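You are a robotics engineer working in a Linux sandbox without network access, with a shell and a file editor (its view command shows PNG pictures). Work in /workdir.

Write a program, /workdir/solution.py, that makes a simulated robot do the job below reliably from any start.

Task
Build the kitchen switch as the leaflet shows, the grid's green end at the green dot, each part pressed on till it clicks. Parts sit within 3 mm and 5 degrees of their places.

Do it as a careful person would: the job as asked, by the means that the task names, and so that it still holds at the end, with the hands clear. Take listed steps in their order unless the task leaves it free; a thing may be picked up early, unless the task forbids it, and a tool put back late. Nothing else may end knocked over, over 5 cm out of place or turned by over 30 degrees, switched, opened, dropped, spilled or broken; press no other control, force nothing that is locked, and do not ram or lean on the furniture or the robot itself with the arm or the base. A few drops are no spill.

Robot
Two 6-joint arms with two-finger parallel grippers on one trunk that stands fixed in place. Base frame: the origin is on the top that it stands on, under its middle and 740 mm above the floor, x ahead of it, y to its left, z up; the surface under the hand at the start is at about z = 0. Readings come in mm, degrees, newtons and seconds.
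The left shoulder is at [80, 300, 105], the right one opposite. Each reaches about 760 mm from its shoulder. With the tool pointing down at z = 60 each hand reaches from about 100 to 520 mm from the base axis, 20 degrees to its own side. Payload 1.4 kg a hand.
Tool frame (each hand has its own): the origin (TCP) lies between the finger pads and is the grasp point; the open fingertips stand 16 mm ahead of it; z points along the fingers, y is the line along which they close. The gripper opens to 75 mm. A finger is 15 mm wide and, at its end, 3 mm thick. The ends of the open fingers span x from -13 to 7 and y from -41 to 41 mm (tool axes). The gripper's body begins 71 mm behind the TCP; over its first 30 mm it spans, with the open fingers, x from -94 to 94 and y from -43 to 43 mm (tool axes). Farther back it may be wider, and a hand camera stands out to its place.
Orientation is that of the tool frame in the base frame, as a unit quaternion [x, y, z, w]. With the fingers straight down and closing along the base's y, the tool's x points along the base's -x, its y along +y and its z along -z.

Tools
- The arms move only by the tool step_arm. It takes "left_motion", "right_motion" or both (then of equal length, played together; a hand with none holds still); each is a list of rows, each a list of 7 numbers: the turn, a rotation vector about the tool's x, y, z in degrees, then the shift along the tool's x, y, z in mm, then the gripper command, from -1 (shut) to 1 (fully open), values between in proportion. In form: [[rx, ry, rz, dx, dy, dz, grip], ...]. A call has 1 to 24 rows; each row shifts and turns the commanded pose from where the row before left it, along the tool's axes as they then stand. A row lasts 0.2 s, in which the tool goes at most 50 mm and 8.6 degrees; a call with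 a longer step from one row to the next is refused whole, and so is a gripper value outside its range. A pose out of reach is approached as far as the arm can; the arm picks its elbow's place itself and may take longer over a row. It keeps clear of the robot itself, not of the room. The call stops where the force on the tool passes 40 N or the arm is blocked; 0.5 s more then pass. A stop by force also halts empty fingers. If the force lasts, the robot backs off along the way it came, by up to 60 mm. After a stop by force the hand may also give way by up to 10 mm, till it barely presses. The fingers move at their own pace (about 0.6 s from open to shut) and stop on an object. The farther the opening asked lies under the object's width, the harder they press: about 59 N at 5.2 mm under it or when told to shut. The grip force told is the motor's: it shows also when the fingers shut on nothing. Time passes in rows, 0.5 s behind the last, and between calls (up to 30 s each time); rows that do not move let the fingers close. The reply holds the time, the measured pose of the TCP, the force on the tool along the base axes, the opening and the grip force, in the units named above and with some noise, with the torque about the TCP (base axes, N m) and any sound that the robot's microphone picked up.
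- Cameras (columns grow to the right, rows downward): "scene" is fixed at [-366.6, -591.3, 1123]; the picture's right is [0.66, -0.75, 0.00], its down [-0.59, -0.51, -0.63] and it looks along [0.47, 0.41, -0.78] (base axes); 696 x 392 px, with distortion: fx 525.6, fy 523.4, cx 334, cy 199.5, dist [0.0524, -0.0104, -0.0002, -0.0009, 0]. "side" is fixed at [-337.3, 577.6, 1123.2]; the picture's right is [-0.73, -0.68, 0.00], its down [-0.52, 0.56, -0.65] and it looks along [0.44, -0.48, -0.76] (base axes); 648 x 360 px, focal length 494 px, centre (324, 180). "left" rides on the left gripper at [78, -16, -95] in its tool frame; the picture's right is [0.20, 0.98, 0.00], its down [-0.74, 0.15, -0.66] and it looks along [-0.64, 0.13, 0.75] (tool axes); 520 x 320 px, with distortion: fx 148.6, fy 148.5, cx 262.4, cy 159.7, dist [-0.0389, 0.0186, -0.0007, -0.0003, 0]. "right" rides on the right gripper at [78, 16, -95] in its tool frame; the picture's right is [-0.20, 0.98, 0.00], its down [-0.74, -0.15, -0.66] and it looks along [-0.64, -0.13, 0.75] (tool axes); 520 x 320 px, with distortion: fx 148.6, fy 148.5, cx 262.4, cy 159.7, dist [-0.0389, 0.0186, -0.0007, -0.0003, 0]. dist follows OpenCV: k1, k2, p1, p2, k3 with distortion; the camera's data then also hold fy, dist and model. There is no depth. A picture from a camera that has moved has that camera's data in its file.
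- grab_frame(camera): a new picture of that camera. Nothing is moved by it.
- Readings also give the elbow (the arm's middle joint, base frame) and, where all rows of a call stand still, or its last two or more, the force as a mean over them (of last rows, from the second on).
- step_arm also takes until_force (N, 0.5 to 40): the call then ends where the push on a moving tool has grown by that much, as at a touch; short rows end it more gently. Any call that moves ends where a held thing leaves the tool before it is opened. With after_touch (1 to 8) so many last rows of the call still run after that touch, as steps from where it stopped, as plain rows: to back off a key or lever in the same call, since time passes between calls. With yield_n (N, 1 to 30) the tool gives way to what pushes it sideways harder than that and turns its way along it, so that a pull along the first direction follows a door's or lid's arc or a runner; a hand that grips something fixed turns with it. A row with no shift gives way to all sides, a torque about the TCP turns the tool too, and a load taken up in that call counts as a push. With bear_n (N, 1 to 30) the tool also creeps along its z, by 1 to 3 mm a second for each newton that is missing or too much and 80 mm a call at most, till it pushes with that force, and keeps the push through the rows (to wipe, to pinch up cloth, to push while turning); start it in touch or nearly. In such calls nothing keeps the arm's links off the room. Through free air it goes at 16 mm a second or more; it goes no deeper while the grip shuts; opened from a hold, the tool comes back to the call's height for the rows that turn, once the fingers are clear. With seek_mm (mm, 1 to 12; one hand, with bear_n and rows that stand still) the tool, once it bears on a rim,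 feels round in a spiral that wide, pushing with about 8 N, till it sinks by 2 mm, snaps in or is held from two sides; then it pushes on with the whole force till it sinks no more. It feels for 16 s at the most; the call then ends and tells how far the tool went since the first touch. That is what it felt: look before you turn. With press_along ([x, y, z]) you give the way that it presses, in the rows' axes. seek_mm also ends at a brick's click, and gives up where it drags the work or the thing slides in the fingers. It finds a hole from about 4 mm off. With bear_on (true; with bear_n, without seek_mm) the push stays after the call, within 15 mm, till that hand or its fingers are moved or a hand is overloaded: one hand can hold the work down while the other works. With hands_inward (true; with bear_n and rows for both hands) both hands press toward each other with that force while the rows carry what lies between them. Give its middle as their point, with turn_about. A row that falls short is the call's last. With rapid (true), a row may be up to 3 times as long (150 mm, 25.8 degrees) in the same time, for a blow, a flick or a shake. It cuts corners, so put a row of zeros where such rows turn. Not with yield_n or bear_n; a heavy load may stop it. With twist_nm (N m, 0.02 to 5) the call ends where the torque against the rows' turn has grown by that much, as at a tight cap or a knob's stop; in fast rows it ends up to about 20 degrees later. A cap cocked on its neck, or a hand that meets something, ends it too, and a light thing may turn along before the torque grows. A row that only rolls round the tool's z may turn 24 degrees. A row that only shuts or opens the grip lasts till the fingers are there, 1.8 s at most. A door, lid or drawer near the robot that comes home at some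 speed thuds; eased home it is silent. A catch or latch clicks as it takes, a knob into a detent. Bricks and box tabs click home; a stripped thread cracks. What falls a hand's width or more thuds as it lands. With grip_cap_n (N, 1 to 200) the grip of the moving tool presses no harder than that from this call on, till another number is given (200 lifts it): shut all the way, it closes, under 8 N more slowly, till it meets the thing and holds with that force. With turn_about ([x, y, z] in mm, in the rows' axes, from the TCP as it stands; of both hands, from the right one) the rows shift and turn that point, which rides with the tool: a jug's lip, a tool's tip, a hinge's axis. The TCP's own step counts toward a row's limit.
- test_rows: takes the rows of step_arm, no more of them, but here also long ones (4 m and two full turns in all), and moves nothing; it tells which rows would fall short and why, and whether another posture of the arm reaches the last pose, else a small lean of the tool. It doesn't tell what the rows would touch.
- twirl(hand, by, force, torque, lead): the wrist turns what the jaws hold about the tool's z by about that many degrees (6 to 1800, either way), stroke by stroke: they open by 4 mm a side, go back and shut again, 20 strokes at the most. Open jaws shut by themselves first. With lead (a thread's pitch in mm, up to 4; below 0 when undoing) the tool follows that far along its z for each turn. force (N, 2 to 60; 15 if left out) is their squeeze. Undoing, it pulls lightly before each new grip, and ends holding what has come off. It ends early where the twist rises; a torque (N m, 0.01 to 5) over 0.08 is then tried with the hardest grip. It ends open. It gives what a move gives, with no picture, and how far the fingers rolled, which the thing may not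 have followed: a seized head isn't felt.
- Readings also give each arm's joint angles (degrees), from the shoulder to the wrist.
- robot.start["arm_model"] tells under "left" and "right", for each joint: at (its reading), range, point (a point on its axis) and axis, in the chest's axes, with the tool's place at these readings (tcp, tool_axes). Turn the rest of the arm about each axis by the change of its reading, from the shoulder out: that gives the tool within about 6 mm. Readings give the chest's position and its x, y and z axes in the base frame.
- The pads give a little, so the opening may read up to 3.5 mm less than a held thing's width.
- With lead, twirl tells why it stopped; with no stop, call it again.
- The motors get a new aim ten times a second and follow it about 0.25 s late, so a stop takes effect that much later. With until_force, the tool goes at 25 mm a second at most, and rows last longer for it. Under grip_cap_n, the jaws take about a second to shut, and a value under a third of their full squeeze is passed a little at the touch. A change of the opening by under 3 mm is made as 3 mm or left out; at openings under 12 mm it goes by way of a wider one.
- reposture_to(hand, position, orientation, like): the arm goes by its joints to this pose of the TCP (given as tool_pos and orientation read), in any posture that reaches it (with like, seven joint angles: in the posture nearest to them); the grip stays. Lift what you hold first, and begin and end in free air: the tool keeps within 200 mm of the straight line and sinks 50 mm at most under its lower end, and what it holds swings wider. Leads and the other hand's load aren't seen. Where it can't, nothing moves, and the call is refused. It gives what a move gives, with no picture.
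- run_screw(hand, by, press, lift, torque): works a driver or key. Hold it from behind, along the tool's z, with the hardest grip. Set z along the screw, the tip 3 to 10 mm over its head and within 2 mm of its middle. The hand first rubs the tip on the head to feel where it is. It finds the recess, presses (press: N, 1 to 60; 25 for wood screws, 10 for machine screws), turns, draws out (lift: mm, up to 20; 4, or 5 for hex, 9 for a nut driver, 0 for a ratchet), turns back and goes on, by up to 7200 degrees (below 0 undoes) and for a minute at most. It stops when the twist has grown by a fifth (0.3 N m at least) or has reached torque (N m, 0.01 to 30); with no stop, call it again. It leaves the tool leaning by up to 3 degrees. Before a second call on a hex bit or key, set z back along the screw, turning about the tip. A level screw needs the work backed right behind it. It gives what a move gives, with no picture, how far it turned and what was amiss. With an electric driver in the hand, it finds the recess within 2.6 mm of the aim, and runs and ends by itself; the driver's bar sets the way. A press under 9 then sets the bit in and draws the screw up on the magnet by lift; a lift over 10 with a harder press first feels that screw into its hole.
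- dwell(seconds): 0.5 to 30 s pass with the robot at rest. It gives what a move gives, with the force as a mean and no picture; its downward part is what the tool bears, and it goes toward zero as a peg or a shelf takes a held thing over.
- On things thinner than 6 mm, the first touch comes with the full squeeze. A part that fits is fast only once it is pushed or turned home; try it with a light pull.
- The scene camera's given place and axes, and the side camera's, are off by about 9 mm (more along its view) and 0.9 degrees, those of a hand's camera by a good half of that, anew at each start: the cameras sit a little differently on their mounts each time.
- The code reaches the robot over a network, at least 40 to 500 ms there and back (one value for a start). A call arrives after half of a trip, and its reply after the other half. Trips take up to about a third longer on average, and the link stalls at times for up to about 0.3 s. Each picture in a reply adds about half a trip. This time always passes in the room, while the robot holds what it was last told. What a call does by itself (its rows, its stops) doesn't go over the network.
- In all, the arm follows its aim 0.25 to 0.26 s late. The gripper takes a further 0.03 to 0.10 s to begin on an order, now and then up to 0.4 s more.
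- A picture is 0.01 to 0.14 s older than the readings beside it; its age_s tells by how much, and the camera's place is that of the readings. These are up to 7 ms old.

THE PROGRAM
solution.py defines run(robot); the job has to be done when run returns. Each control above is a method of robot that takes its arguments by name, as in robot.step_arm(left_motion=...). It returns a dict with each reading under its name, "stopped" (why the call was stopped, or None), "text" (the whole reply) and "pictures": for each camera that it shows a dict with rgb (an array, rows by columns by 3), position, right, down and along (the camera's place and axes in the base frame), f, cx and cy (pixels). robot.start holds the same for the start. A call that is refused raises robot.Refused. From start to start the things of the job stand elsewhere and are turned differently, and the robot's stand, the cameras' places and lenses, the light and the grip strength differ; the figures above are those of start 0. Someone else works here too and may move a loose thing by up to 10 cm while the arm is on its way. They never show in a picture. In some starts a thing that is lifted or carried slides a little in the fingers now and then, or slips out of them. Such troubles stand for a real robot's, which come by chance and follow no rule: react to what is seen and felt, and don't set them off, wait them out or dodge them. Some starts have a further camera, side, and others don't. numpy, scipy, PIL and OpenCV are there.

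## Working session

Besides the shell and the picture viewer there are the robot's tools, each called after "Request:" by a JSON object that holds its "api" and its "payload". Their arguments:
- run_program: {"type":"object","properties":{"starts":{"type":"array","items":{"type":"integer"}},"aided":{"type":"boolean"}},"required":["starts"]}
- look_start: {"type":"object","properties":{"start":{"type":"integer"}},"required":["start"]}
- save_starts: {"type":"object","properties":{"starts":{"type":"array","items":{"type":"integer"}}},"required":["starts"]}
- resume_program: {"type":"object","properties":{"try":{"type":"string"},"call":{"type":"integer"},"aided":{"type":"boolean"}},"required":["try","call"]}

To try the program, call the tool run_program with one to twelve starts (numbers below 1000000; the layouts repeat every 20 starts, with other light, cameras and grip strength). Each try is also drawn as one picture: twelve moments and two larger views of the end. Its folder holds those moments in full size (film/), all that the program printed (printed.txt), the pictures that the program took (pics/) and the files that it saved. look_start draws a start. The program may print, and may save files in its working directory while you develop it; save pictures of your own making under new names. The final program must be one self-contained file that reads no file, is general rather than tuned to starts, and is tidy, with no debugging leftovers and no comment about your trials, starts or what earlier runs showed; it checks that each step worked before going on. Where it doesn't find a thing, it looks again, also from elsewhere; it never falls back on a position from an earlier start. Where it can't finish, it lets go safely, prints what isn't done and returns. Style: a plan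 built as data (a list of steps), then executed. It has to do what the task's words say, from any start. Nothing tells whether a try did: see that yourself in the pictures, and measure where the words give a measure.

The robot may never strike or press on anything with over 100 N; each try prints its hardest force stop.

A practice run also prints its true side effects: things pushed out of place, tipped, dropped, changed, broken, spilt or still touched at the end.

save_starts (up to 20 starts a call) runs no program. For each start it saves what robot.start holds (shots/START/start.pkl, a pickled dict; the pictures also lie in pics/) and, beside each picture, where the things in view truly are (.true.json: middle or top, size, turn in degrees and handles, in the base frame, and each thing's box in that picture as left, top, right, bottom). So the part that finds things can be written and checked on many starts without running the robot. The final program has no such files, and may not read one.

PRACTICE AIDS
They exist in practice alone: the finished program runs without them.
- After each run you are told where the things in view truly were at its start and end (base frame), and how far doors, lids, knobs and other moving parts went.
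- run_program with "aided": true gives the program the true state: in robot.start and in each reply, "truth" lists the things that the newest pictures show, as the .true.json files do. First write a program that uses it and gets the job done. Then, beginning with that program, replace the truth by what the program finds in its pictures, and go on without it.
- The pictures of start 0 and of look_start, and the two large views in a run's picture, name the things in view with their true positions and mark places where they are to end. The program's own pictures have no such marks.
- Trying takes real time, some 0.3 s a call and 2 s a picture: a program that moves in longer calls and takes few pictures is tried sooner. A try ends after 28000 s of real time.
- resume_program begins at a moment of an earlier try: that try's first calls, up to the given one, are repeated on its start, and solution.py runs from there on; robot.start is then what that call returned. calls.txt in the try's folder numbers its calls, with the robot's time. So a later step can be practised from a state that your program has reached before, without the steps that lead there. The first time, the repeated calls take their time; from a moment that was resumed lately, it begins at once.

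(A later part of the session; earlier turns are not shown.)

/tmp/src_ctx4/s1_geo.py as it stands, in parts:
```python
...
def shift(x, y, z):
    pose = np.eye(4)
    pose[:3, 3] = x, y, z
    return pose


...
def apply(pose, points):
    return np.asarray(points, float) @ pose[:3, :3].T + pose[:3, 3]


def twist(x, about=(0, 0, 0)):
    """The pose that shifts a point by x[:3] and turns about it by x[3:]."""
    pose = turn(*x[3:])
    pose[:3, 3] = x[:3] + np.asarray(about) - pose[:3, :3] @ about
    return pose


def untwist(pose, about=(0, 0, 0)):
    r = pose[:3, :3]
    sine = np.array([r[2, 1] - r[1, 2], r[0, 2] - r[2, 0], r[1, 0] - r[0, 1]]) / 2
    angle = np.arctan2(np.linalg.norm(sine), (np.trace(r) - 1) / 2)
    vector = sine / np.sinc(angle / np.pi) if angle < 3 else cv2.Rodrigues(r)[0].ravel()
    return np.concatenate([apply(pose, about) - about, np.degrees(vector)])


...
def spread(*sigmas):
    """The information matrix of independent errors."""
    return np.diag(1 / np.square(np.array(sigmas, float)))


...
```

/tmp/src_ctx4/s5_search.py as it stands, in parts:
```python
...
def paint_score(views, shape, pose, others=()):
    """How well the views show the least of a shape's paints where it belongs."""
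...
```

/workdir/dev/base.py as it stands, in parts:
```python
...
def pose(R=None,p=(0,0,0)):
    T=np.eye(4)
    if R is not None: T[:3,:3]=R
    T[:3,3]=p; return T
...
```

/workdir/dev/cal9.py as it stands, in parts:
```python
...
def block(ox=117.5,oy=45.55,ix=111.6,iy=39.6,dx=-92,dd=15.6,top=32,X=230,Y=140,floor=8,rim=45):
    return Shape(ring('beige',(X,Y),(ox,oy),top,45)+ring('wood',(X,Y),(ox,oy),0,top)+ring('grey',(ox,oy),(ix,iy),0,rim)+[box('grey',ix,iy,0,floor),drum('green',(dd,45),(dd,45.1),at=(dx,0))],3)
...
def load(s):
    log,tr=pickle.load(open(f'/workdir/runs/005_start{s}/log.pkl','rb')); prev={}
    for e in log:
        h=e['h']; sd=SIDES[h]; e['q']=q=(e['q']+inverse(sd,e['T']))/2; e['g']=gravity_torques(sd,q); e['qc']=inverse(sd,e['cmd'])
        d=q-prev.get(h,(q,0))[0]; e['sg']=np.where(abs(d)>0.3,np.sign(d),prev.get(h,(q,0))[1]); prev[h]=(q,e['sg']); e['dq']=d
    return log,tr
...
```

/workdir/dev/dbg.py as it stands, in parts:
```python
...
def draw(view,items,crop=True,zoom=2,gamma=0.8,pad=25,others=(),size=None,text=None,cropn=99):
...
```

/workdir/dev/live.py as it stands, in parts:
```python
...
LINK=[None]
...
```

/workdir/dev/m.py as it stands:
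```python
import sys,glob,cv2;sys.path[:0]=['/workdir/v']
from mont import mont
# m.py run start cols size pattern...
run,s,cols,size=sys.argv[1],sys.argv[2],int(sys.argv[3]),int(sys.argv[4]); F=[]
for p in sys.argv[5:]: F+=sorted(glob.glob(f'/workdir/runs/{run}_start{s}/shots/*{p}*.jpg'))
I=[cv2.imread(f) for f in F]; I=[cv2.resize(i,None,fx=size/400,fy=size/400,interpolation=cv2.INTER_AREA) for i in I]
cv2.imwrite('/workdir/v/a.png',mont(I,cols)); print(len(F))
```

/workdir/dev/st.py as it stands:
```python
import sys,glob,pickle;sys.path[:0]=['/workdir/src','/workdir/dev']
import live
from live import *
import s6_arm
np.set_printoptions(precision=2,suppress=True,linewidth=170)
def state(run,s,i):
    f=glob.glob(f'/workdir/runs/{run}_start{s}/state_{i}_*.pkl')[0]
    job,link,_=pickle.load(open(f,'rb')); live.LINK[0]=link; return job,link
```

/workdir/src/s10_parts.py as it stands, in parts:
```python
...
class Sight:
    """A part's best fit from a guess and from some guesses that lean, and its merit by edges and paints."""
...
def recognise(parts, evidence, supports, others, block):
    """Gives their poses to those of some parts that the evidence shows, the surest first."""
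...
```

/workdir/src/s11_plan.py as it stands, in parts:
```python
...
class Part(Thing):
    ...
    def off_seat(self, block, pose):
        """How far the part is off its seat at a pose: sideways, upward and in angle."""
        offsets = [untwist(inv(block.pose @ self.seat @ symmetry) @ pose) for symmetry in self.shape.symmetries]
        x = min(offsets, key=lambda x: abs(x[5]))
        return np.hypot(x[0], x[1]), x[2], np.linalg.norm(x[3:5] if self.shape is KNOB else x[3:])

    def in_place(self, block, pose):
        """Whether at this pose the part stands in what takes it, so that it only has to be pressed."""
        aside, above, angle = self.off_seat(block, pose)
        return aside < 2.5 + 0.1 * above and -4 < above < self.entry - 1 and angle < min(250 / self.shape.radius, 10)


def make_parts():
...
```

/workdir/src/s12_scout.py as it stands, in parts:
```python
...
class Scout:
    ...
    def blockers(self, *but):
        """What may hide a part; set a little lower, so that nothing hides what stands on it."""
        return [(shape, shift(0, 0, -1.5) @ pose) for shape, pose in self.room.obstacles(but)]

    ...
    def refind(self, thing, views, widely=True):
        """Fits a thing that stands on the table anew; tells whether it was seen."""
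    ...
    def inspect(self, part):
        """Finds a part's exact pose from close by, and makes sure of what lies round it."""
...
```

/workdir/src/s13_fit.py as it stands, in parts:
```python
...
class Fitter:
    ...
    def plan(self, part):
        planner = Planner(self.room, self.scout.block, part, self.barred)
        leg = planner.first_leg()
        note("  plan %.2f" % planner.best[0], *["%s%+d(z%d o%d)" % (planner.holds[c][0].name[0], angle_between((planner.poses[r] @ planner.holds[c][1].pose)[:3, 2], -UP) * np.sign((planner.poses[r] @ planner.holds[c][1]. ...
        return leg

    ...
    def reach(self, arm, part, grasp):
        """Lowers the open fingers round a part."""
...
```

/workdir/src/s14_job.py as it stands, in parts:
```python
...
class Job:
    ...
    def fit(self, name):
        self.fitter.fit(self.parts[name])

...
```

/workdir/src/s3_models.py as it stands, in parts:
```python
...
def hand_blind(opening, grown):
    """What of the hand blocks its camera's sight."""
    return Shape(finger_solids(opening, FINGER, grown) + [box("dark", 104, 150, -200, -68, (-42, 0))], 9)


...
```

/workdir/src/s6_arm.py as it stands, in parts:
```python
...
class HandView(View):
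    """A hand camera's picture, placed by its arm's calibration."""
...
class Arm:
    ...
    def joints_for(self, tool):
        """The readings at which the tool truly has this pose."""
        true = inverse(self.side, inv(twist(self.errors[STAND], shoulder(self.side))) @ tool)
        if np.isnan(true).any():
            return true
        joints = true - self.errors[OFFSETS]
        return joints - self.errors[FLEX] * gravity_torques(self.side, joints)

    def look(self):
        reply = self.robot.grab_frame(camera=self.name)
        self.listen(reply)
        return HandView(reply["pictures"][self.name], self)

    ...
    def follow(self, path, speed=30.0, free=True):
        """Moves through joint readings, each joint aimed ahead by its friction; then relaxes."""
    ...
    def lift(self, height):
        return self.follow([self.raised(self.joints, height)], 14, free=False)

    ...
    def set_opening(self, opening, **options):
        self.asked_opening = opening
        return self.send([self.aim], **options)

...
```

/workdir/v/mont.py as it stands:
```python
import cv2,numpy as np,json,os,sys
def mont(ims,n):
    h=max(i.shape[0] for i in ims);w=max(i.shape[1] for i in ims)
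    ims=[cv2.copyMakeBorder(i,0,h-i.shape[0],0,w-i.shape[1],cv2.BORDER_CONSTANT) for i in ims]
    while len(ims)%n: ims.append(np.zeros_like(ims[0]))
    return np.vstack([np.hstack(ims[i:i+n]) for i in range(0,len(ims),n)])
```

View /workdir/v/a.png

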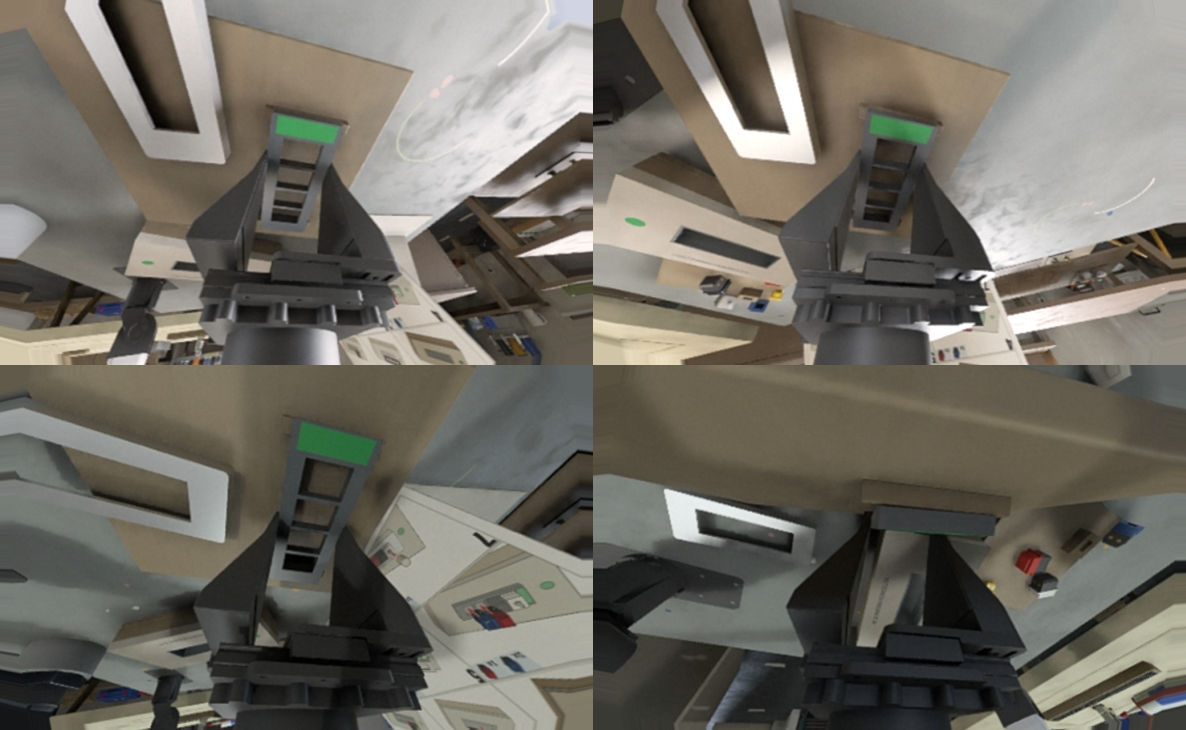

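```bash
cd /workdir; python3 - <<'E'
import json,glob
for s in range(20):
    T={}
    for f in glob.glob(f'shots/{s}/pics/*.true.json'):
        d=json.load(open(f)); d=d if isinstance(d,list) else d.get('things',d)
        for t in d: T[t['name']]=t
    if s==0: print(list(T)); print(T[list(T)[0]])
    g=[ (n,t.get('middle'),t.get('size'),t.get('turn')) for n,t in T.items() if n in('grid','frame board','grid board') or 'grid' in n and 'cover' not in n and 'block' not in n]
    print(s,g)
E
python3 dev/m.py 016 6 3 400 0126_inspect 0129_spot 0134_spot 0137_grasp
```

```text
['switch mounting block', 'switch grid', 'dimmer module', 'black switch module', 'red switch module', 'fuse module', 'switch cover plate', 'fuse carrier', 'dimmer knob', 'switch module board', 'switch frame board', 'switch leaflet']
{'name': 'switch mounting block', 'centre': [295.0, -37.0, 23.0], 'size': [230.0, 140.0, 45.0], 'yaw': -43.0, 'tilt': 0, 'foot_top_z': [0.0, 45.0], 'box': [-214, -135, -44, 58]}
0 [('switch grid', None, [127.0, 48.0, 13.0], None)]
1 [('switch grid', None, [127.0, 48.0, 13.0], None)]
2 [('switch grid', None, [127.0, 48.0, 13.0], None)]
3 [('switch grid', None, [127.0, 48.0, 13.0], None)]
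4 [('switch grid', None, [127.0, 48.0, 13.0], None)]
5 [('switch grid', None, [127.0, 48.0, 13.0], None)]
6 [('switch grid', None, [127.0, 48.0, 13.0], None)]
7 [('switch grid', None, [127.0, 48.0, 13.0], None)]
8 [('switch grid', None, [127.0, 48.0, 13.0], None)]
9 [('switch grid', None, [127.0, 48.0, 13.0], None)]
10 [('switch grid', None, [127.0, 48.0, 13.0], None)]
11 [('switch grid', None, [127.0, 48.0, 13.0], None)]
12 [('switch grid', None, [127.0, 48.0, 13.0], None)]
13 [('switch grid', None, [127.0, 48.0, 13.0], None)]
14 [('switch grid', None, [127.0, 48.0, 13.0], None)]
15 [('switch grid', None, [127.0, 48.0, 13.0], None)]
16 [('switch grid', None, [127.0, 48.0, 13.0], None)]
17 [('switch grid', None, [127.0, 48.0, 13.0], None)]
18 [('switch grid', None, [127.0, 48.0, 13.0], None)]
19 [('switch grid', None, [127.0, 48.0, 13.0], None)]
6
```

View /workdir/v/a.png

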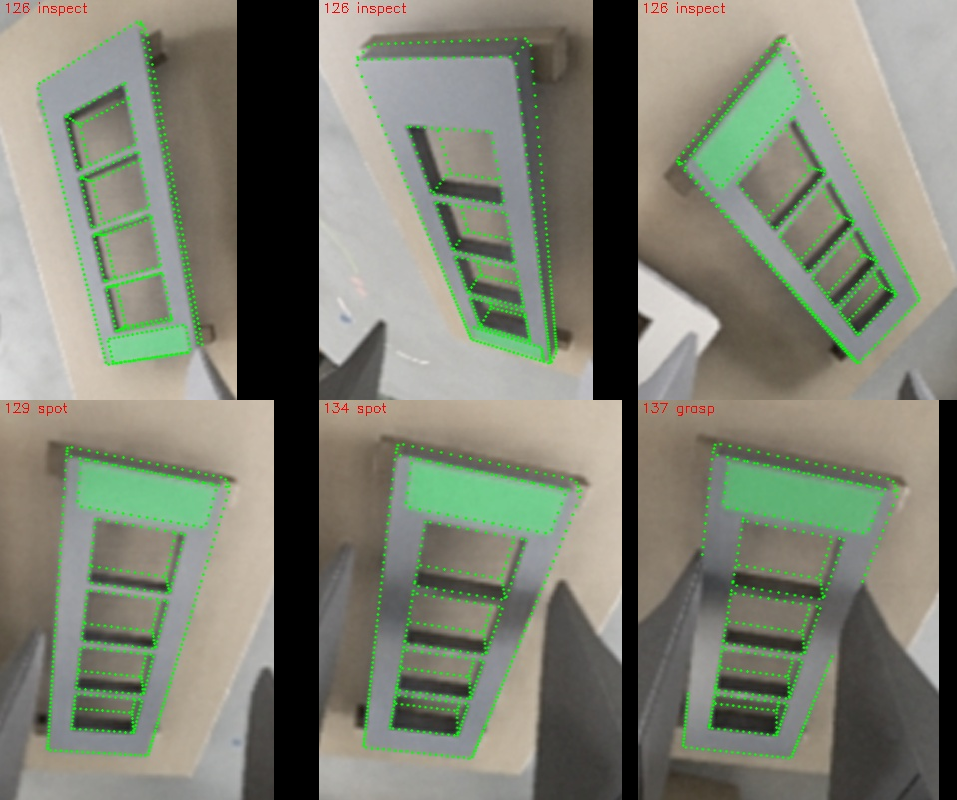

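```bash
cd /workdir; python3 - <<'E'
import json,glob,numpy as np
for s in range(20):
    T={}
    for f in glob.glob(f'shots/{s}/pics/*.true.json'):
        d=json.load(open(f)); d=d if isinstance(d,list) else d.get('things',d)
        for t in d: T[t['name']]=t
    g,b,c=T['switch grid'],T.get('switch frame board'),T['switch cover plate']
    a=np.radians(b['yaw']); R=np.array([[np.cos(a),np.sin(a)],[-np.sin(a),np.cos(a)]])
    print(s,'grid',g['foot_top_z'],g['tilt'],'rel',(R@(np.array(g['centre'])-b['centre'])[:2]).round(),g['yaw']-b['yaw'],'| board',b['centre'],b['size'],b['yaw'],b['foot_top_z'],'| cover',(R@(np.array(c['centre'])-b['centre'])[:2]).round(),c['yaw']-b['yaw'],c['foot_top_z'])
E
```

```text
0 grid [0.0, 33.0] 15 rel [-59.  87.] -21.0 | board [340.0, 233.0, 9.0] [200.0, 220.0, 17.0] -87.0 [0.0, 17.0] | cover [ 48. -80.] 83.0 [9.0, 23.0]
1 grid [9.0, 22.0] 0 rel [-35. 100.] 155.0 | board [292.0, 212.0, 9.0] [200.0, 220.0, 17.0] -84.0 [0.0, 17.0] | cover [-36. -68.] 128.0 [9.0, 23.0]
2 grid [7.0, 26.0] 6 rel [-10.  92.] -15.0 | board [331.0, 344.0, 9.0] [200.0, 220.0, 17.0] -77.0 [0.0, 17.0] | cover [-64. -70.] 218.0 [9.0, 23.0]
3 grid [9.0, 28.0] 3 rel [-45.  48.] 21.0 | board [292.0, 269.0, 9.0] [200.0, 220.0, 17.0] -94.0 [0.0, 17.0] | cover [ 34. -99.] 148.0 [9.0, 23.0]
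4 grid [-1.0, 29.0] 8 rel [98. 51.] -8.0 | board [340.0, 356.0, 9.0] [200.0, 220.0, 17.0] -88.0 [0.0, 17.0] | cover [-49. -68.] 209.0 [9.0, 23.0]
5 grid [9.0, 22.0] 0 rel [-9. 60.] -54.0 | board [318.0, 371.0, 9.0] [200.0, 220.0, 17.0] -77.0 [0.0, 17.0] | cover [  36. -104.] -55.0 [9.0, 23.0]
6 grid [12.0, 25.0] 0 rel [-0. 50.] 0.0 | board [314.0, 135.0, 9.0] [200.0, 220.0, 17.0] -94.0 [0.0, 17.0] | cover [-84. -41.] 186.0 [9.0, 23.0]
7 grid [8.0, 28.0] 3 rel [-46.  42.] -28.0 | board [333.0, 242.0, 9.0] [200.0, 220.0, 17.0] -103.0 [0.0, 17.0] | cover [ -38. -109.] 225.0 [9.0, 23.0]
8 grid [9.0, 22.0] 0 rel [ 32. 105.] 197.0 | board [330.0, 226.0, 9.0] [200.0, 220.0, 17.0] -97.0 [0.0, 17.0] | cover [  5. -72.] 56.0 [9.0, 23.0]
9 grid [9.0, 22.0] 0 rel [-30. 102.] 171.0 | board [330.0, 170.0, 9.0] [200.0, 220.0, 17.0] -90.0 [0.0, 17.0] | cover [ -43. -103.] 225.0 [9.0, 23.0]
10 grid [8.0, 27.0] 6 rel [28. 72.] 17.0 | board [318.0, 207.0, 9.0] [200.0, 220.0, 17.0] -96.0 [0.0, 17.0] | cover [-50. -72.] 57.0 [9.0, 23.0]
11 grid [4.0, 32.0] 14 rel [54. 82.] 184.0 | board [339.0, 220.0, 9.0] [200.0, 220.0, 17.0] -107.0 [0.0, 17.0] | cover [  5. -80.] 75.0 [9.0, 23.0]
12 grid [9.0, 28.0] 3 rel [45. 63.] 171.0 | board [320.0, 331.0, 9.0] [200.0, 220.0, 17.0] -92.0 [0.0, 17.0] | cover [-44. -85.] 176.0 [9.0, 23.0]
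13 grid [12.0, 25.0] 0 rel [ 1. 50.] 0.0 | board [346.0, 330.0, 9.0] [200.0, 220.0, 17.0] -96.0 [0.0, 17.0] | cover [ -9. -82.] 83.0 [9.0, 23.0]
14 grid [2.0, 34.0] 17 rel [-59.  82.] -33.0 | board [268.0, 179.0, 9.0] [200.0, 220.0, 17.0] -86.0 [0.0, 17.0] | cover [ -8. -83.] 265.0 [9.0, 23.0]
15 grid [4.0, 32.0] 18 rel [64. 80.] 127.0 | board [305.0, 340.0, 9.0] [200.0, 220.0, 17.0] -99.0 [0.0, 17.0] | cover [-56. -64.] 209.0 [9.0, 23.0]
16 grid [3.0, 34.0] 17 rel [52. 78.] 232.0 | board [339.0, 240.0, 9.0] [200.0, 220.0, 17.0] -94.0 [0.0, 17.0] | cover [  26. -102.] 131.0 [9.0, 23.0]
17 grid [6.0, 28.0] 8 rel [46. 75.] 41.0 | board [311.0, 223.0, 9.0] [200.0, 220.0, 17.0] -89.0 [0.0, 17.0] | cover [  5. -90.] 212.0 [9.0, 23.0]
18 grid [12.0, 25.0] 0 rel [62. 61.] 255.0 | board [336.0, 288.0, 9.0] [200.0, 220.0, 17.0] -98.0 [0.0, 17.0] | cover [ 35. -89.] 9.0 [9.0, 23.0]
19 grid [0.0, 24.0] 5 rel [-23.  93.] -68.0 | board [324.0, 340.0, 9.0] [200.0, 220.0, 17.0] -89.0 [0.0, 17.0] | cover [93. -6.] 91.0 [9.0, 23.0]
```

```bash
cd /workdir
cat dev/devsol.py; cat > dev/probe2.py <<'E'
import sys;sys.path[:0]=['/workdir/dev']
from live import *
import live
np.set_printoptions(precision=2,suppress=True,linewidth=170)
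def load(robot,f):
    job,link,first=pickle.load(open(f,'rb')); link.robot=robot; link.start=robot.start; link.Refused=robot.Refused
    fresh={p.name:p for p in make_parts()}
    for n,p in job.parts.items(): p.__dict__.update({k:v for k,v in fresh[n].__dict__.items() if k not in('pose','fitted','last_seen','offered')})
    LINK[0]=link; return job,link
def tell(tag,arm,link):
    v=arm.look(); cv2.imwrite(f'p_{link.n}.jpg',v.image[...,::-1])
    print(tag,link.n,'F',arm.force,'open',arm.opening,[(n[7:12],link.truth[n]['centre'],link.truth[n]['tilt'],link.truth[n]['yaw'],link.truth[n]['foot_top_z']) for n in('switch grid','switch frame board')])
def go(robot,f):
    job,link=load(robot,f); fit=job.fitter; part=job.parts['grid']
    job.scout.inspect(part)
    arm,part.pose,grasp,_,_=fit.plan(part)
    arm.set_opening(grasp.opening); fit.reach(arm,part,grasp); arm.set_opening(0)
    tell('grip',arm,link)
    tool=arm.tool; board=job.scout.boards[arm]
    k=np.sign((inv(part.pose)@board.pose)[1,3]); print('k',k)
    pivot=np.array([0,24*k,0])
    def at(a,up=0): return arm.joints_for(shift(0,0,up)@part.pose@twist(np.array([0,0,0,-k*a,0,0]),pivot)@inv(part.pose)@tool)
    for a0,a1 in ((0,6),(6,12),(12,20),(20,30)):
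        arm.follow([at(a) for a in np.linspace(a0,a1,4)[1:]],8,free=False)
        print('lead',arm.aim-arm.joints)
        tell('roll %d'%a1,arm,link)
    arm.follow([at(30,15)],8,free=False); tell('up',arm,link)
    arm.follow([at(15,20),at(0,25)],8,free=False); tell('up',arm,link)
E
cat > solution.py <<'E'
import sys;sys.path[:0]=['/workdir/dev']
import probe2
def run(robot): probe2.go(robot,'/workdir/runs/016_start6/state_1_117.pkl')
E
```

```text
import sys;sys.path[:0]=['/workdir/dev']
import live
def run(robot): live.go(robot)
```

Request:
{"api": "resume_program", "payload": {"try": "016_start6", "call": 117, "aided": true}}

```text
start 6: the program ran to its end; ended at 385 s after 33 calls; force stops 0; side effects: grid frame is still touched; picture: runs/017_start6/film.png
truly, at the start (base frame, mm): switch mounting block middle [249.0, -115.0, 23.0], turned -30.0 degrees; switch grid middle [364.0, 132.0, 19.0], turned -94.0 degrees; dimmer module middle [341.0, -484.0, 19.0], turned -104.0 degrees; black switch module middle [299.0, -399.0, 20.0], turned 134.0 degrees; red switch module middle [373.0, -295.0, 20.0], turned 110.0 degrees; fuse module middle [412.0, -486.0, 17.0], turned -78.0 degrees; switch cover plate middle [279.0, 222.0, 16.0], turned 92.0 degrees; fuse carrier middle [420.0, -405.0, 16.0], turned 101.0 degrees; dimmer knob middle [225.0, -257.0, 10.0], turned -178.0 degrees; switch module board middle [319.0, -377.0, 13.0], turned -89.0 degrees; switch leaflet middle [583.0, -222.0, 133.0], turned -93.0 degrees; switch frame board middle [314.0, 135.0, 9.0], turned -94.0 degrees
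truly, at the end (base frame, mm): switch mounting block middle [249.0, -115.0, 23.0], turned -30.0 degrees; switch grid middle [361.0, 132.0, 46.0], turned -93.0 degrees; dimmer module middle [341.0, -484.0, 19.0], turned -104.0 degrees; black switch module middle [299.0, -399.0, 20.0], turned 134.0 degrees; red switch module middle [373.0, -295.0, 20.0], turned 110.0 degrees; fuse module middle [412.0, -486.0, 17.0], turned -78.0 degrees; switch cover plate middle [263.0, 226.0, 16.0], turned 92.0 degrees; fuse carrier middle [420.0, -405.0, 16.0], turned 101.0 degrees; dimmer knob middle [225.0, -257.0, 10.0], turned -178.0 degrees; switch frame board middle [300.0, 138.0, 9.0], turned -94.0 degrees; switch module board middle [319.0, -377.0, 13.0], turned -89.0 degrees; switch leaflet middle [583.0, -222.0, 133.0], turned -93.0 degrees
grip 137 F [ 0.9 -0.9 -0.1] open 47.0 [('grid', [363.0, 132.0, 19.0], 0, -94.0, [12.0, 25.0]), ('frame', [313.0, 135.0, 9.0], 0, -94.0, [0.0, 17.0])]
k -1.0
lead [ 0.37  0.2   0.64 -1.25  1.19  0.15]
roll 6 139 F [ 1.1 -0.1  1.5] open 47.0 [('grid', [360.0, 133.0, 25.0], 4, -93.0, [17.0, 33.0]), ('frame', [311.0, 136.0, 13.0], 2, -93.0, [0.0, 26.0])]
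lead [ 0.27  0.69  0.35 -1.08  1.14  0.09]
roll 12 141 F [ 1.5 -0.1  0.5] open 47.2 [('grid', [359.0, 133.0, 30.0], 6, -93.0, [21.0, 39.0]), ('frame', [310.0, 136.0, 16.0], 4, -93.0, [0.0, 32.0])]
lead [ 0.07 -0.33  0.32 -0.38  0.39 -0.17]
roll 20 143 F [ 0.6 -0.5 -0.1] open 47.5 [('grid', [359.0, 133.0, 30.0], 9, -93.0, [20.0, 40.0]), ('frame', [310.0, 136.0, 15.0], 3, -93.0, [0.0, 29.0])]
lead [-0.02 -0.59 -0.28  0.29  0.52 -0.3 ]
roll 30 145 F [ 0.7  0.8 -2.8] open 47.5 [('grid', [354.0, 133.0, 29.0], 19, -94.0, [15.0, 42.0]), ('frame', [307.0, 136.0, 11.0], 1, -94.0, [0.0, 21.0])]
up 147 F [ 0.7 -0.3 -3.7] open 47.5 [('grid', [351.0, 136.0, 37.0], 18, -93.0, [22.0, 51.0]), ('frame', [303.0, 139.0, 17.0], 4, -94.0, [0.0, 35.0])]
up 150 F [ 0.2 -0.1  0.2] open 47.5 [('grid', [361.0, 132.0, 46.0], 11, -93.0, [35.0, 58.0]), ('frame', [300.0, 138.0, 9.0], 0, -94.0, [0.0, 17.0])]
```

```bash
cd /workdir; ls runs/017_start6; python3 - <<'E'
import sys,glob,cv2,numpy as np
sys.path[:0]=['/workdir/v']
from mont import mont
I=[cv2.resize(cv2.imread(f)[60:480,320:760],None,fx=.68,fy=.68,interpolation=cv2.INTER_AREA) for f in sorted(glob.glob('/workdir/runs/017_start6/p_*.jpg'))]
cv2.imwrite('/workdir/v/a.png',mont(I,4))
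E
```

```text
calls.txt
film
film.png
notes.txt
p_137.jpg
p_139.jpg
p_141.jpg
p_143.jpg
p_145.jpg
p_147.jpg
p_150.jpg
pics
printed.txt
shots
solution.py
```

View /workdir/v/a.png

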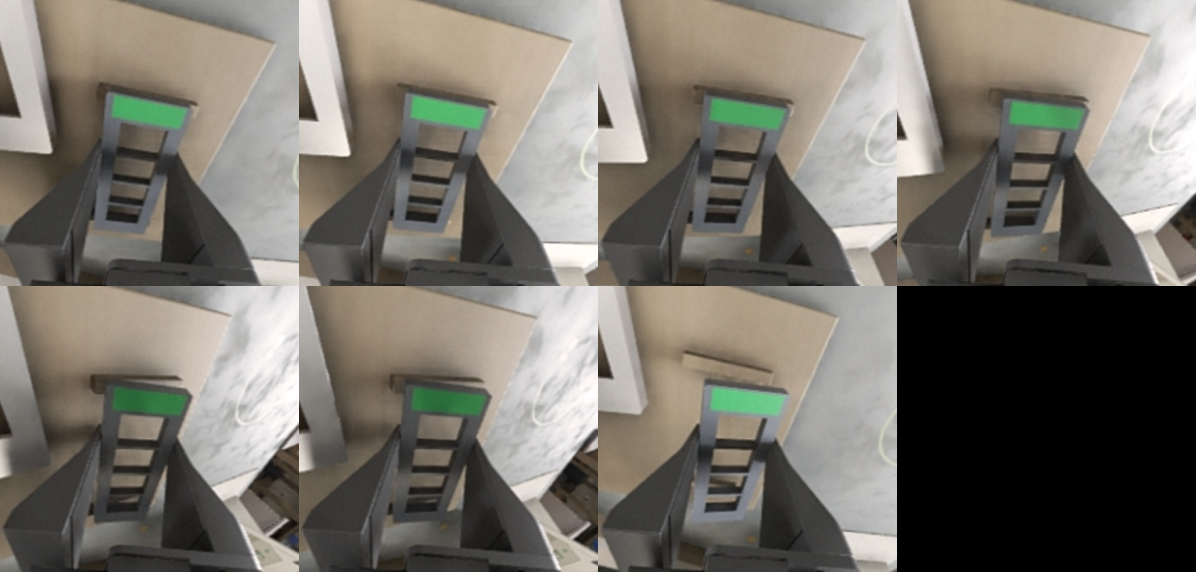

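```bash
cd /workdir; cat > dev/probe2.py <<'E'
import sys;sys.path[:0]=['/workdir/dev']
from live import *
import live
np.set_printoptions(precision=1,suppress=True,linewidth=170)
def load(robot,f):
    job,link,first=pickle.load(open(f,'rb')); link.robot=robot; link.start=robot.start; link.Refused=robot.Refused
    fresh={p.name:p for p in make_parts()}
    for n,p in job.parts.items(): p.__dict__.update({k:v for k,v in fresh[n].__dict__.items() if k not in('pose','fitted','last_seen','offered')})
    LINK[0]=link; return job,link
G=[None,None]
def tell(tag,arm,link):
    v=arm.look(); cv2.imwrite(f'p_{link.n}.jpg',v.image[...,::-1])
    f=Fit(GRID,v.tool@G[1],[v],spread(3,1,4,10,5,2),NEAR,slack=RIGID); G[1]=inv(v.tool)@f.pose
    print(tag,'F',arm.force,'op',arm.opening,'inhand %.2f'%f.score,untwist(inv(G[0])@G[1]),[(link.truth[n]['centre'],link.truth[n]['tilt'],link.truth[n]['foot_top_z']) for n in('switch grid','switch frame board')])
def go(robot,f):
    job,link=load(robot,f); fit=job.fitter; part=job.parts['grid']
    job.scout.inspect(part)
    arm,part.pose,grasp,_,_=fit.plan(part)
    grasp=grasp._replace(pose=shift(0,0,-8.5)@grasp.pose)
    arm.set_opening(grasp.opening); fit.reach(arm,part,grasp); arm.set_opening(0)
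    G[0]=G[1]=inv(grasp.pose)
    tell('grip',arm,link)
    tool=arm.tool; board=job.scout.boards[arm]
    k=np.sign((inv(part.pose)@board.pose)[1,3]); print('k',k,'tip z',apply(tool,FINGERTIPS))
    pivot=np.array([0,27*k,-8])
    def at(a,up=0): return arm.joints_for(shift(0,0,up)@part.pose@twist(np.array([0,0,0,-k*a,0,0]),pivot)@inv(part.pose)@tool)
    for a0,a1 in ((0,10),(10,20),(20,30),(30,40)):
        arm.follow([at(a,-5) for a in np.linspace(a0,a1,4)],8,free=False)
        tell('roll %d'%a1,arm,link)
    arm.follow([at(40,12)],8,free=False); tell('up',arm,link)
    arm.follow([at(20,18),at(0,25)],8,free=False); tell('up',arm,link)
E
```

```text
(no output)
```

Request:
{"api": "resume_program", "payload": {"try": "016_start6", "call": 117, "aided": true}}

```text
start 6: the program ran to its end; ended at 382 s after 31 calls; force stops 0; side effects: grid frame is still touched; picture: runs/018_start6/film.png
truly, at the start (base frame, mm): switch mounting block middle [249.0, -115.0, 23.0], turned -30.0 degrees; switch grid middle [364.0, 132.0, 19.0], turned -94.0 degrees; dimmer module middle [341.0, -484.0, 19.0], turned -104.0 degrees; black switch module middle [299.0, -399.0, 20.0], turned 134.0 degrees; red switch module middle [373.0, -295.0, 20.0], turned 110.0 degrees; fuse module middle [412.0, -486.0, 17.0], turned -78.0 degrees; switch cover plate middle [279.0, 222.0, 16.0], turned 92.0 degrees; fuse carrier middle [420.0, -405.0, 16.0], turned 101.0 degrees; dimmer knob middle [225.0, -257.0, 10.0], turned -178.0 degrees; switch module board middle [319.0, -377.0, 13.0], turned -89.0 degrees; switch leaflet middle [583.0, -222.0, 133.0], turned -93.0 degrees; switch frame board middle [314.0, 135.0, 9.0], turned -94.0 degrees
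truly, at the end (base frame, mm): switch mounting block middle [249.0, -115.0, 23.0], turned -30.0 degrees; switch grid middle [363.0, 130.0, 43.0], turned -94.0 degrees; dimmer module middle [341.0, -484.0, 19.0], turned -104.0 degrees; black switch module middle [299.0, -399.0, 20.0], turned 134.0 degrees; red switch module middle [373.0, -295.0, 20.0], turned 110.0 degrees; fuse module middle [412.0, -486.0, 17.0], turned -78.0 degrees; switch cover plate middle [272.0, 224.0, 16.0], turned 91.0 degrees; fuse carrier middle [420.0, -405.0, 16.0], turned 101.0 degrees; dimmer knob middle [225.0, -257.0, 10.0], turned -178.0 degrees; switch frame board middle [307.0, 136.0, 9.0], turned -94.0 degrees; switch module board middle [319.0, -377.0, 13.0], turned -89.0 degrees; switch leaflet middle [583.0, -222.0, 133.0], turned -93.0 degrees
grip F [-0.6  1.3  0.9] op 47.2 inhand 0.50 [ 0.3 -0.3  0.3 -0.3  0.1 -0.2] [([363.0, 132.0, 19.0], 0, [12.0, 25.0]), ([313.0, 135.0, 9.0], 0, [0.0, 17.0])]
k -1.0 tip z [355.8 161.9  11.3]
roll 10 F [ 2.1 -0.9  7.5] op 47.2 inhand 0.52 [ 0.3 -0.3 -0.5 -1.6  0.8 -0.1] [([355.0, 134.0, 33.0], 7, [24.0, 43.0]), ([307.0, 137.0, 18.0], 5, [0.0, 36.0])]
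roll 20 F [-1.4  0.8  7.6] op 47.2 inhand 0.33 [ 1.1 -0.3 -1.5 -1.   0.1  0. ] [([354.0, 133.0, 26.0], 18, [12.0, 39.0]), ([307.0, 137.0, 9.0], 0, [0.0, 17.0])]
roll 30 F [-1.9  1.3  1.5] op 47.2 inhand 0.29 [ 1.1 -0.3 -1.5 -1.7  0.6 -0.1] [([357.0, 134.0, 31.0], 29, [13.0, 49.0]), ([307.0, 136.0, 9.0], 0, [0.0, 17.0])]
roll 40 F [-1.1  0.6  0.9] op 47.2 inhand 0.34 [ 1.1 -0.3 -1.7 -1.5  0.5 -0.1] [([356.0, 133.0, 34.0], 40, [13.0, 54.0]), ([307.0, 136.0, 9.0], 0, [0.0, 17.0])]
up F [ 0.1  0.2 -1. ] op 47.2 inhand 0.33 [ 1.1 -0.2 -1.5 -1.8  0.4 -0. ] [([351.0, 134.0, 42.0], 38, [21.0, 62.0]), ([307.0, 136.0, 9.0], 0, [0.0, 17.0])]
up F [ 0.6 -0.2 -0.5] op 47.2 inhand 0.41 [ 0.6 -0.3 -1.  -1.6  0.4 -0.2] [([363.0, 130.0, 43.0], 2, [36.0, 51.0]), ([307.0, 136.0, 9.0], 0, [0.0, 17.0])]
```

```bash
cd /workdir
grep -n "STEP\|TROUBLE" runs/016_start0/notes.txt | tail -30 | cut -c1-120; 
```

```text
1:   0 STEP survey table
13: 112 STEP fit grid
41: 164 STEP fit dimmer
89: 241 STEP fit black switch
120: 293 STEP fit red switch
137: 330 TROUBLE the red switch is no longer where it was
138: 330 STEP fit red switch
172: 402 STEP fit fuse module
224: 491 TROUBLE there is no way to take the fuse module
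225: 491 STEP fit fuse module
226: 491 TROUBLE the fuse module can't be seen from close by
227: 491 STEP fit fuse module
228: 491 TROUBLE the fuse module can't be seen from close by
229: 491 STEP fit fuse module
230: 491 TROUBLE the fuse module can't be seen from close by
231: 491 STEP fit fuse module
232: 491 TROUBLE the fuse module can't be seen from close by
233: 491 STEP fit fuse module
234: 491 TROUBLE the fuse module can't be seen from close by
235: 491 STEP fit fuse module
236: 491 TROUBLE the fuse module can't be seen from close by
237: 491 STEP fit fuse module
238: 491 TROUBLE the fuse module can't be seen from close by
239: 491 STEP fit fuse module
240: 491 TROUBLE the fuse module can't be seen from close by
241: 491 STEP fit fuse module
242: 491 TROUBLE the fuse module can't be seen from close by
243: 491 STEP clear hands
```

```bash
cd /workdir; dev/n 016 0 300 335 "push|land|slip"; echo ...; dev/n 016 0 402 491 "push|land|slip" | head -50; ls runs/016_start0/shots | grep jpg | awk -F_ '$1>400' | tr '\n' ' '
```

```text
 303 recognised red switch 0.44 (([237.2 , -314.42, 21.27]), 87)
 303 HOME? red switch 0.44 279.8 -31.5 102.3 False 0
 303 plan 3.13 r+28(z10 o46) r-57(z9 o46) r+0(z9 o46) r+0(z29 o46)
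 307 spot 0.40 1.00 [-0.04 -0.08 -0.53 0.11 -0.58 -0.73]
 311 spot 0.52 1.00 [-0.34 -0.08 -0.06 0.2 0.06 -0.84]
 311 miss [2.37 -0.16 -1.78]
 312 opening 29.0 29.7
 314 grasp 0.53 0.95 [-0.07 0.16 0.08 0.37 -0.65 -0.29] 29.0
 314 plan 2.54 r+14(z48 o46) r-57(z9 o46) r+0(z9 o46) r+0(z29 o46)
 317 grasp 0.53 0.94 [-0.12 0.12 0.05 -0.12 -1.04 0.26] 29.0
 318 put down [-2.99 -1.75 1.32 0.25 0.91 0.86] 1.3219914302095432
 330 recognised red switch 0.06 None
 330 TROUBLE the red switch is no longer where it was
 330 STEP fit red switch
...
 402 refind block 0.44 [-0.68 -0.29 -0.15 -0.11 -0.03 0.08]
 402 recognised red switch 0.40 (([307.75, -41.27, 49.14]), 2)
 402 HOME? red switch 0.40 0.1 0.2 1.7 True 1
 402 STEP fit fuse module
 412 recognised fuse module 0.29 (([445. , -286.49, 19.98]), 87)
 412 HOME? fuse module 0.29 253.0 -32.7 86.7 False 0
 412 plan 3.13 r-28(z9 o46) r+57(z45 o46) r+0(z45 o46) r+0(z29 o46)
 416 spot 0.58 1.00 [0.1 0.52 0.11 -0.44 0.46 0.64]
 419 spot 0.67 1.00 [0.27 0.54 0.29 -0.44 0.48 0.54]
 419 miss [0.74 0.06 -1.24]
 420 opening 29.3 29.7
 422 grasp 0.44 0.56 [0.06 0.04 0.03 0.16 0.28 0.08] 29.3
 422 plan 2.47 r-33(z53 o46) r+56(z45 o46) r+0(z45 o46) r+0(z29 o46)
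 425 grasp 0.42 0.56 [0.07 0.05 0.14 0.16 0.09 -0.09] 29.3
 426 put down [-0.66 -1.88 0.72 -1.81 0.99 -0.19] 0.7149684397119813
 438 refind block 0.38 [1.26 0.49 0.07 -0.14 0.12 -0.29]
 438 recognised fuse module 0.26 (([336.18, -127.28, 63.85]), 0)
 438 HOME? fuse module 0.26 69.8 16.1 47.9 False 0
 438 plan 1.00 r+0(z45 o46) r+0(z29 o46)
 441 spot 0.54 1.00 [0.07 -0.19 0.16 -0.14 -0.78 0.1]
 445 spot 0.60 1.00 [-0.03 -0.28 0.04 0. -0.63 0.05]
 445 miss [0.04 0.48 2.21]
 450 spot 0.60 1.00 [-0.09 -0.22 -0.13 0.31 -0.58 0.32]
 450 miss [-1.45 -0.43 2.8]
 454 spot 0.61 1.00 [-0.1 -0.09 -0.07 0.42 -0.61 0.33]
 454 miss [-1.57 -0.26 1.68]
 455 opening 29.3 29.7
 457 grasp 0.48 0.77 [-0.24 0.12 -0.18 0.41 0.25 -0.07] 29.3
 457 plan 0.50 r-8(z89 o46) r+0(z29 o46)
 460 grasp 0.42 0.77 [-0.49 0.16 -0.3 0.02 1.24 0.15] 29.3
 460 block 0.39 [-1.43 -0.01 0.17 -0.15 -0.13 0.28]
 465 peck 0.0 0.0 [0.93 0.21 14.99 -1.62 1.86 0.77] lead [-0.12 2.12 -0.26 -0.19 -0.17 0.22]
 466 slid [-0.25 -0.05 8.44 0.51 0.23 -0.29] lead [0.1 1.15 0.31 -1.19 0.38 0.15]
 473 block 0.43 [-0.59 -0.04 0. -0.14 -0.07 0.21]
 473 stands 0.42 0.82 [-0.04 -0.6 8.77 -0.44 -1.28 -1.18]
 475 touch [-0.32 0.3 -8.65 -1.27 -0.22 0.79] lead [-0.05 3.48 -0.25 -0.44 -0.16 0.2]
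 478 >> heard: snap
 479 pressed [-0.44 0.73 -0.46 -0.18 -0.06 0.74]
 491 refind block 0.49 [-0.92 -0.03 0.02 -0.16 0.02 0.28]
 491 recognised fuse module 0.22 (([339.6 , -61.5 , 21.75]), 13)
 491 HOME? fuse module 0.22 12.5 -26.1 12.8 True 1
 491 TROUBLE there is no way to take the fuse module
 491 STEP fit fuse module
 491 TROUBLE the fuse module can't be seen from close by
 491 STEP fit fuse module
 491 TROUBLE the fuse module can't be seen from close by
 491 STEP fit fuse module
 491 TROUBLE the fuse module can't be seen from close by
 491 STEP fit fuse module
 491 TROUBLE the fuse module can't be seen from close by
0402_inspect0.jpg 0402_inspect1.jpg 0402_inspect2.jpg 0412_inspect0.jpg 0412_inspect1.jpg 0412_inspect2.jpg 0416_spot0.jpg 0419_spot0.jpg 0422_grasp0.jpg 0425_grasp0.jpg 0438_inspect0.jpg 0438_inspect1.jpg 0438_inspect2.jpg 0441_spot0.jpg 0445_spot0.jpg 0450_spot0.jpg 0454_spot0.jpg 0457_grasp0.jpg 0460_grasp0.jpg 0473_stands0.jpg 0491_inspect0.jpg 0491_inspect1.jpg 0491_inspect2.jpg 
```

```bash
cd /workdir; cat >> dev/st.py <<'E'
def saved(run,s,n,tag,arm):
    V,P=pickle.load(open(f'/workdir/runs/{run}_start{s}/shots/{n:04d}_{tag}.pkl','rb')); out=[]
    for d in V:
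        v=HandView.__new__(HandView); v.image=cv2.imdecode(d['jpg'],1); v.__dict__.update({k:d[k] for k in('focal','centre','pose','tool','seat','opening','wood')})
        v.blinds=[(hand_blind(round(v.opening),1.5),inv(v.seat))]; v.arm=arm; out.append(v)
    return out,P
def show(items,cols=3,size=400):
    sys.path[:0]=['/workdir/v']
    from mont import mont
    cv2.imwrite('/workdir/v/a.png',mont([draw(v,it,size=size,pad=30,text=t,gamma=.75,cropn=1) for v,it,t in items],cols))
E
cat > /tmp/a.py <<'E'
import sys;sys.path[:0]=['/workdir/dev']
from st import *
job,link=state('016',0,5); sc=job.scout; part=job.parts['fuse module']
V,P=saved('016',0,491,'inspect',job.room.arms[1])
sc.refind(sc.block,V,False)
others=sc.blockers(part,*sc.boards.values())
it=[]
for g in (P[0],sc.block.pose@part.seat):
    s=Sight(part,g,V,others,4); f=Fit(part.shape,s.pose,V,RESTING,NEAR[3:],others)
    print(s.merit,f.score,paint_score(V,part.shape,s.pose,others),[m.share for m in f.matches],[m.weight.sum() for m in f.matches],part.off_seat(sc.block,s.pose))
    it+=[(v,[(part.shape,s.pose)],'') for v in V]
show(it,3,330)
E
cd /tmp && python3 a.py
```

```text
0.2290581157042379 0.27910560127698936 0.8985658 [np.float64(0.3786618067851852), np.float64(0.12250902680650815), np.float64(0.012013737629072551)] [np.float64(121.16821495508879), np.float64(45.28266585764134), np.float64(4.452090014035264)] (np.float64(15.507197399859843), np.float64(-25.94133015520765), np.float64(26.08632032063189))
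0.5313425208113413 0.5542244308530191 0.9120357 [np.float64(0.709022786919531), np.float64(0.7754147120601347), np.float64(0.5807301915935512)] [np.float64(320.2166568365924), np.float64(276.44742800999734), np.float64(269.5894197268752)] (np.float64(0.2976333658329714), np.float64(-0.2724622691395808), np.float64(1.7464858517126387))
```

View /workdir/v/a.png

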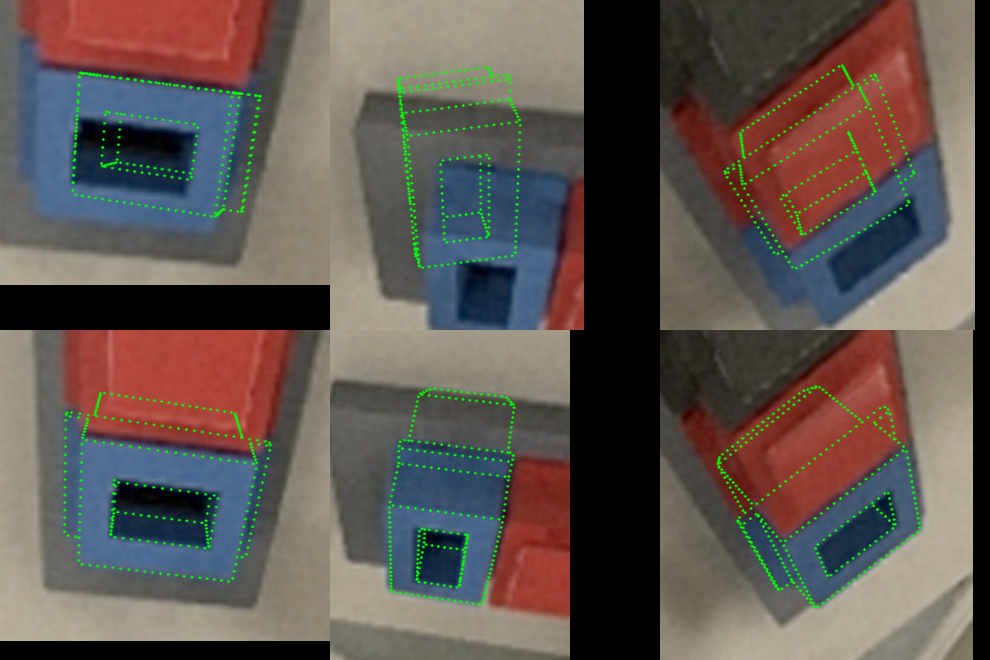

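```bash
cat > /tmp/a.py <<'E'
import sys;sys.path[:0]=['/workdir/dev']
from st import *
import s10_parts
job,link=state('016',0,5); sc=job.scout; part=job.parts['fuse module']
V,P=saved('016',0,491,'inspect',job.room.arms[1])
sc.refind(sc.block,V,False)
part.pose=sc.block.pose@part.seat; part.offered=True
old=Sight.__init__
def new(s,p,g,v,o=(),t=0):
    old(s,p,g,v,o,t); print(t,'%.2f'%s.merit,np.array(p.off_seat(sc.block,g)),np.array(p.off_seat(sc.block,s.pose)),p.in_place(sc.block,s.pose))
Sight.__init__=new
sc.recognise([part],V,part.middle,part.shape.radius+30)
print(part.merit,part.off_seat(sc.block,part.pose))
E
cd /tmp && python3 a.py; diff /workdir/runs/016_start0/solution.py /workdir/dev/devsol.py; ls -la --time-style=full-iso /workdir/src/*.py | cut -c40-; ls -la --time-style=full-iso /workdir/runs/016_start0/solution.py; ls /workdir/runs/016_start0/pics | grep png | tail -8
```

```text
0 0.04 [30.08 25.85  3.68] [28.35 25.57  8.67] False
0 0.06 [ 5.9   3.52 88.59] [ 4.76  2.75 88.12] False
0 0.05 [  9.94 -20.15   3.68] [  9.41 -20.56  15.48] False
0 0.06 [  0.53   5.3  180.  ] [  1.18   3.88 177.93] False
0 0.04 [47.28 25.85  3.68] [47.25 26.33  4.1 ] False
0 0.04 [ 30.08  15.3  180.  ] [ 30.92  13.02 175.25] False
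0 0.51 [0. 0. 0.] [ 0.34 -0.26  1.56] True
0 0.30 [0. 5. 0.] [1.62 0.71 7.08] True
0 0.04 [ 0. 10.  0.] [ 1.84 10.98  6.54] True
0 0.04 [ 0. 15.  0.] [ 2.6  12.66  4.37] True
0 0.03 [ 0. 20.  0.] [ 1.77 17.88  2.31] True
0 0.51 [0. 0. 0.] [ 0.34 -0.26  1.56] True
4 0.53 [ 0.34 -0.26  1.56] [ 0.32 -0.27  1.68] True
4 0.53 [ 0.34 -0.26  1.56] [ 0.32 -0.27  1.68] True
4 0.50 [1.62 0.71 7.08] [ 0.37 -0.23  1.59] True
0.5316105772137868 (np.float64(0.31530196959216106), np.float64(-0.27171307727377325), np.float64(1.6804710666034623))
29 12:59:27.990364098 +0000 /workdir/src/s10_parts.py
29 13:00:58.753078869 +0000 /workdir/src/s11_plan.py
29 13:00:58.729950220 +0000 /workdir/src/s12_scout.py
29 13:01:22.998243583 +0000 /workdir/src/s13_fit.py
29 13:00:58.737473729 +0000 /workdir/src/s14_job.py
29 11:04:14.126021367 +0000 /workdir/src/s1_geo.py
29 11:04:14.113752178 +0000 /workdir/src/s2_solid.py
29 12:59:27.979569159 +0000 /workdir/src/s3_models.py
29 11:34:55.710618280 +0000 /workdir/src/s4_view.py
29 11:00:47.190092701 +0000 /workdir/src/s5_search.py
29 12:59:28.006526777 +0000 /workdir/src/s6_arm.py
29 12:59:27.980707299 +0000 /workdir/src/s7_room.py
29 10:44:50.146641275 +0000 /workdir/src/s8_calib.py
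29 11:18:15.264240841 +0000 /workdir/src/s9_survey.py
-rw-r--r-- 1 agent agent 84 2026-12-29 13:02:12.225483799 +0000 /workdir/runs/016_start0/solution.py
508_right.png
511_right.png
514_right.png
528_right.png
538_right.png
540_right.png
543_right.png
546_right.png
```

```bash
cd /workdir; cat > /tmp/b.py <<'E'
import sys,cv2;sys.path[:0]=['/workdir/v']
from mont import mont
cv2.imwrite('/workdir/v/a.png',mont([cv2.imread(f'/workdir/runs/016_start0/pics/{n}_right.png') for n in (538,540,543,546)],2))
E
python3 /tmp/b.py; sed -n 478,495p runs/016_start0/calls.txt; cat runs/016_start0/pics/546_right.json
```

```text
478 1188.5 s step_arm
479 1189.9 s step_arm
480 1192.7 s step_arm
481 1193.8 s step_arm
482 1197.5 s step_arm
483 1197.8 s grab_frame
484 1203.6 s step_arm
485 1203.9 s grab_frame
486 1209.8 s step_arm
487 1211.5 s step_arm
488 1211.8 s grab_frame
489 1217.8 s step_arm
490 1222.4 s step_arm
491 1222.6 s grab_frame
492 1240.4 s step_arm
493 1243.4 s step_arm
{"position": [369.1, -163.6, 147.4], "right": [-0.821, -0.5278, -0.2176], "down": [-0.3208, 0.1113, 0.9406], "along": [-0.4722, 0.8421, -0.2607], "f": 148.6, "cx": 262.4, "cy": 159.7, "fy": 148.5, "dist": [-0.0389, 0.0186, -0.0007, -0.0003, 0], "model": "radial", "age_s": 0.117}
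```

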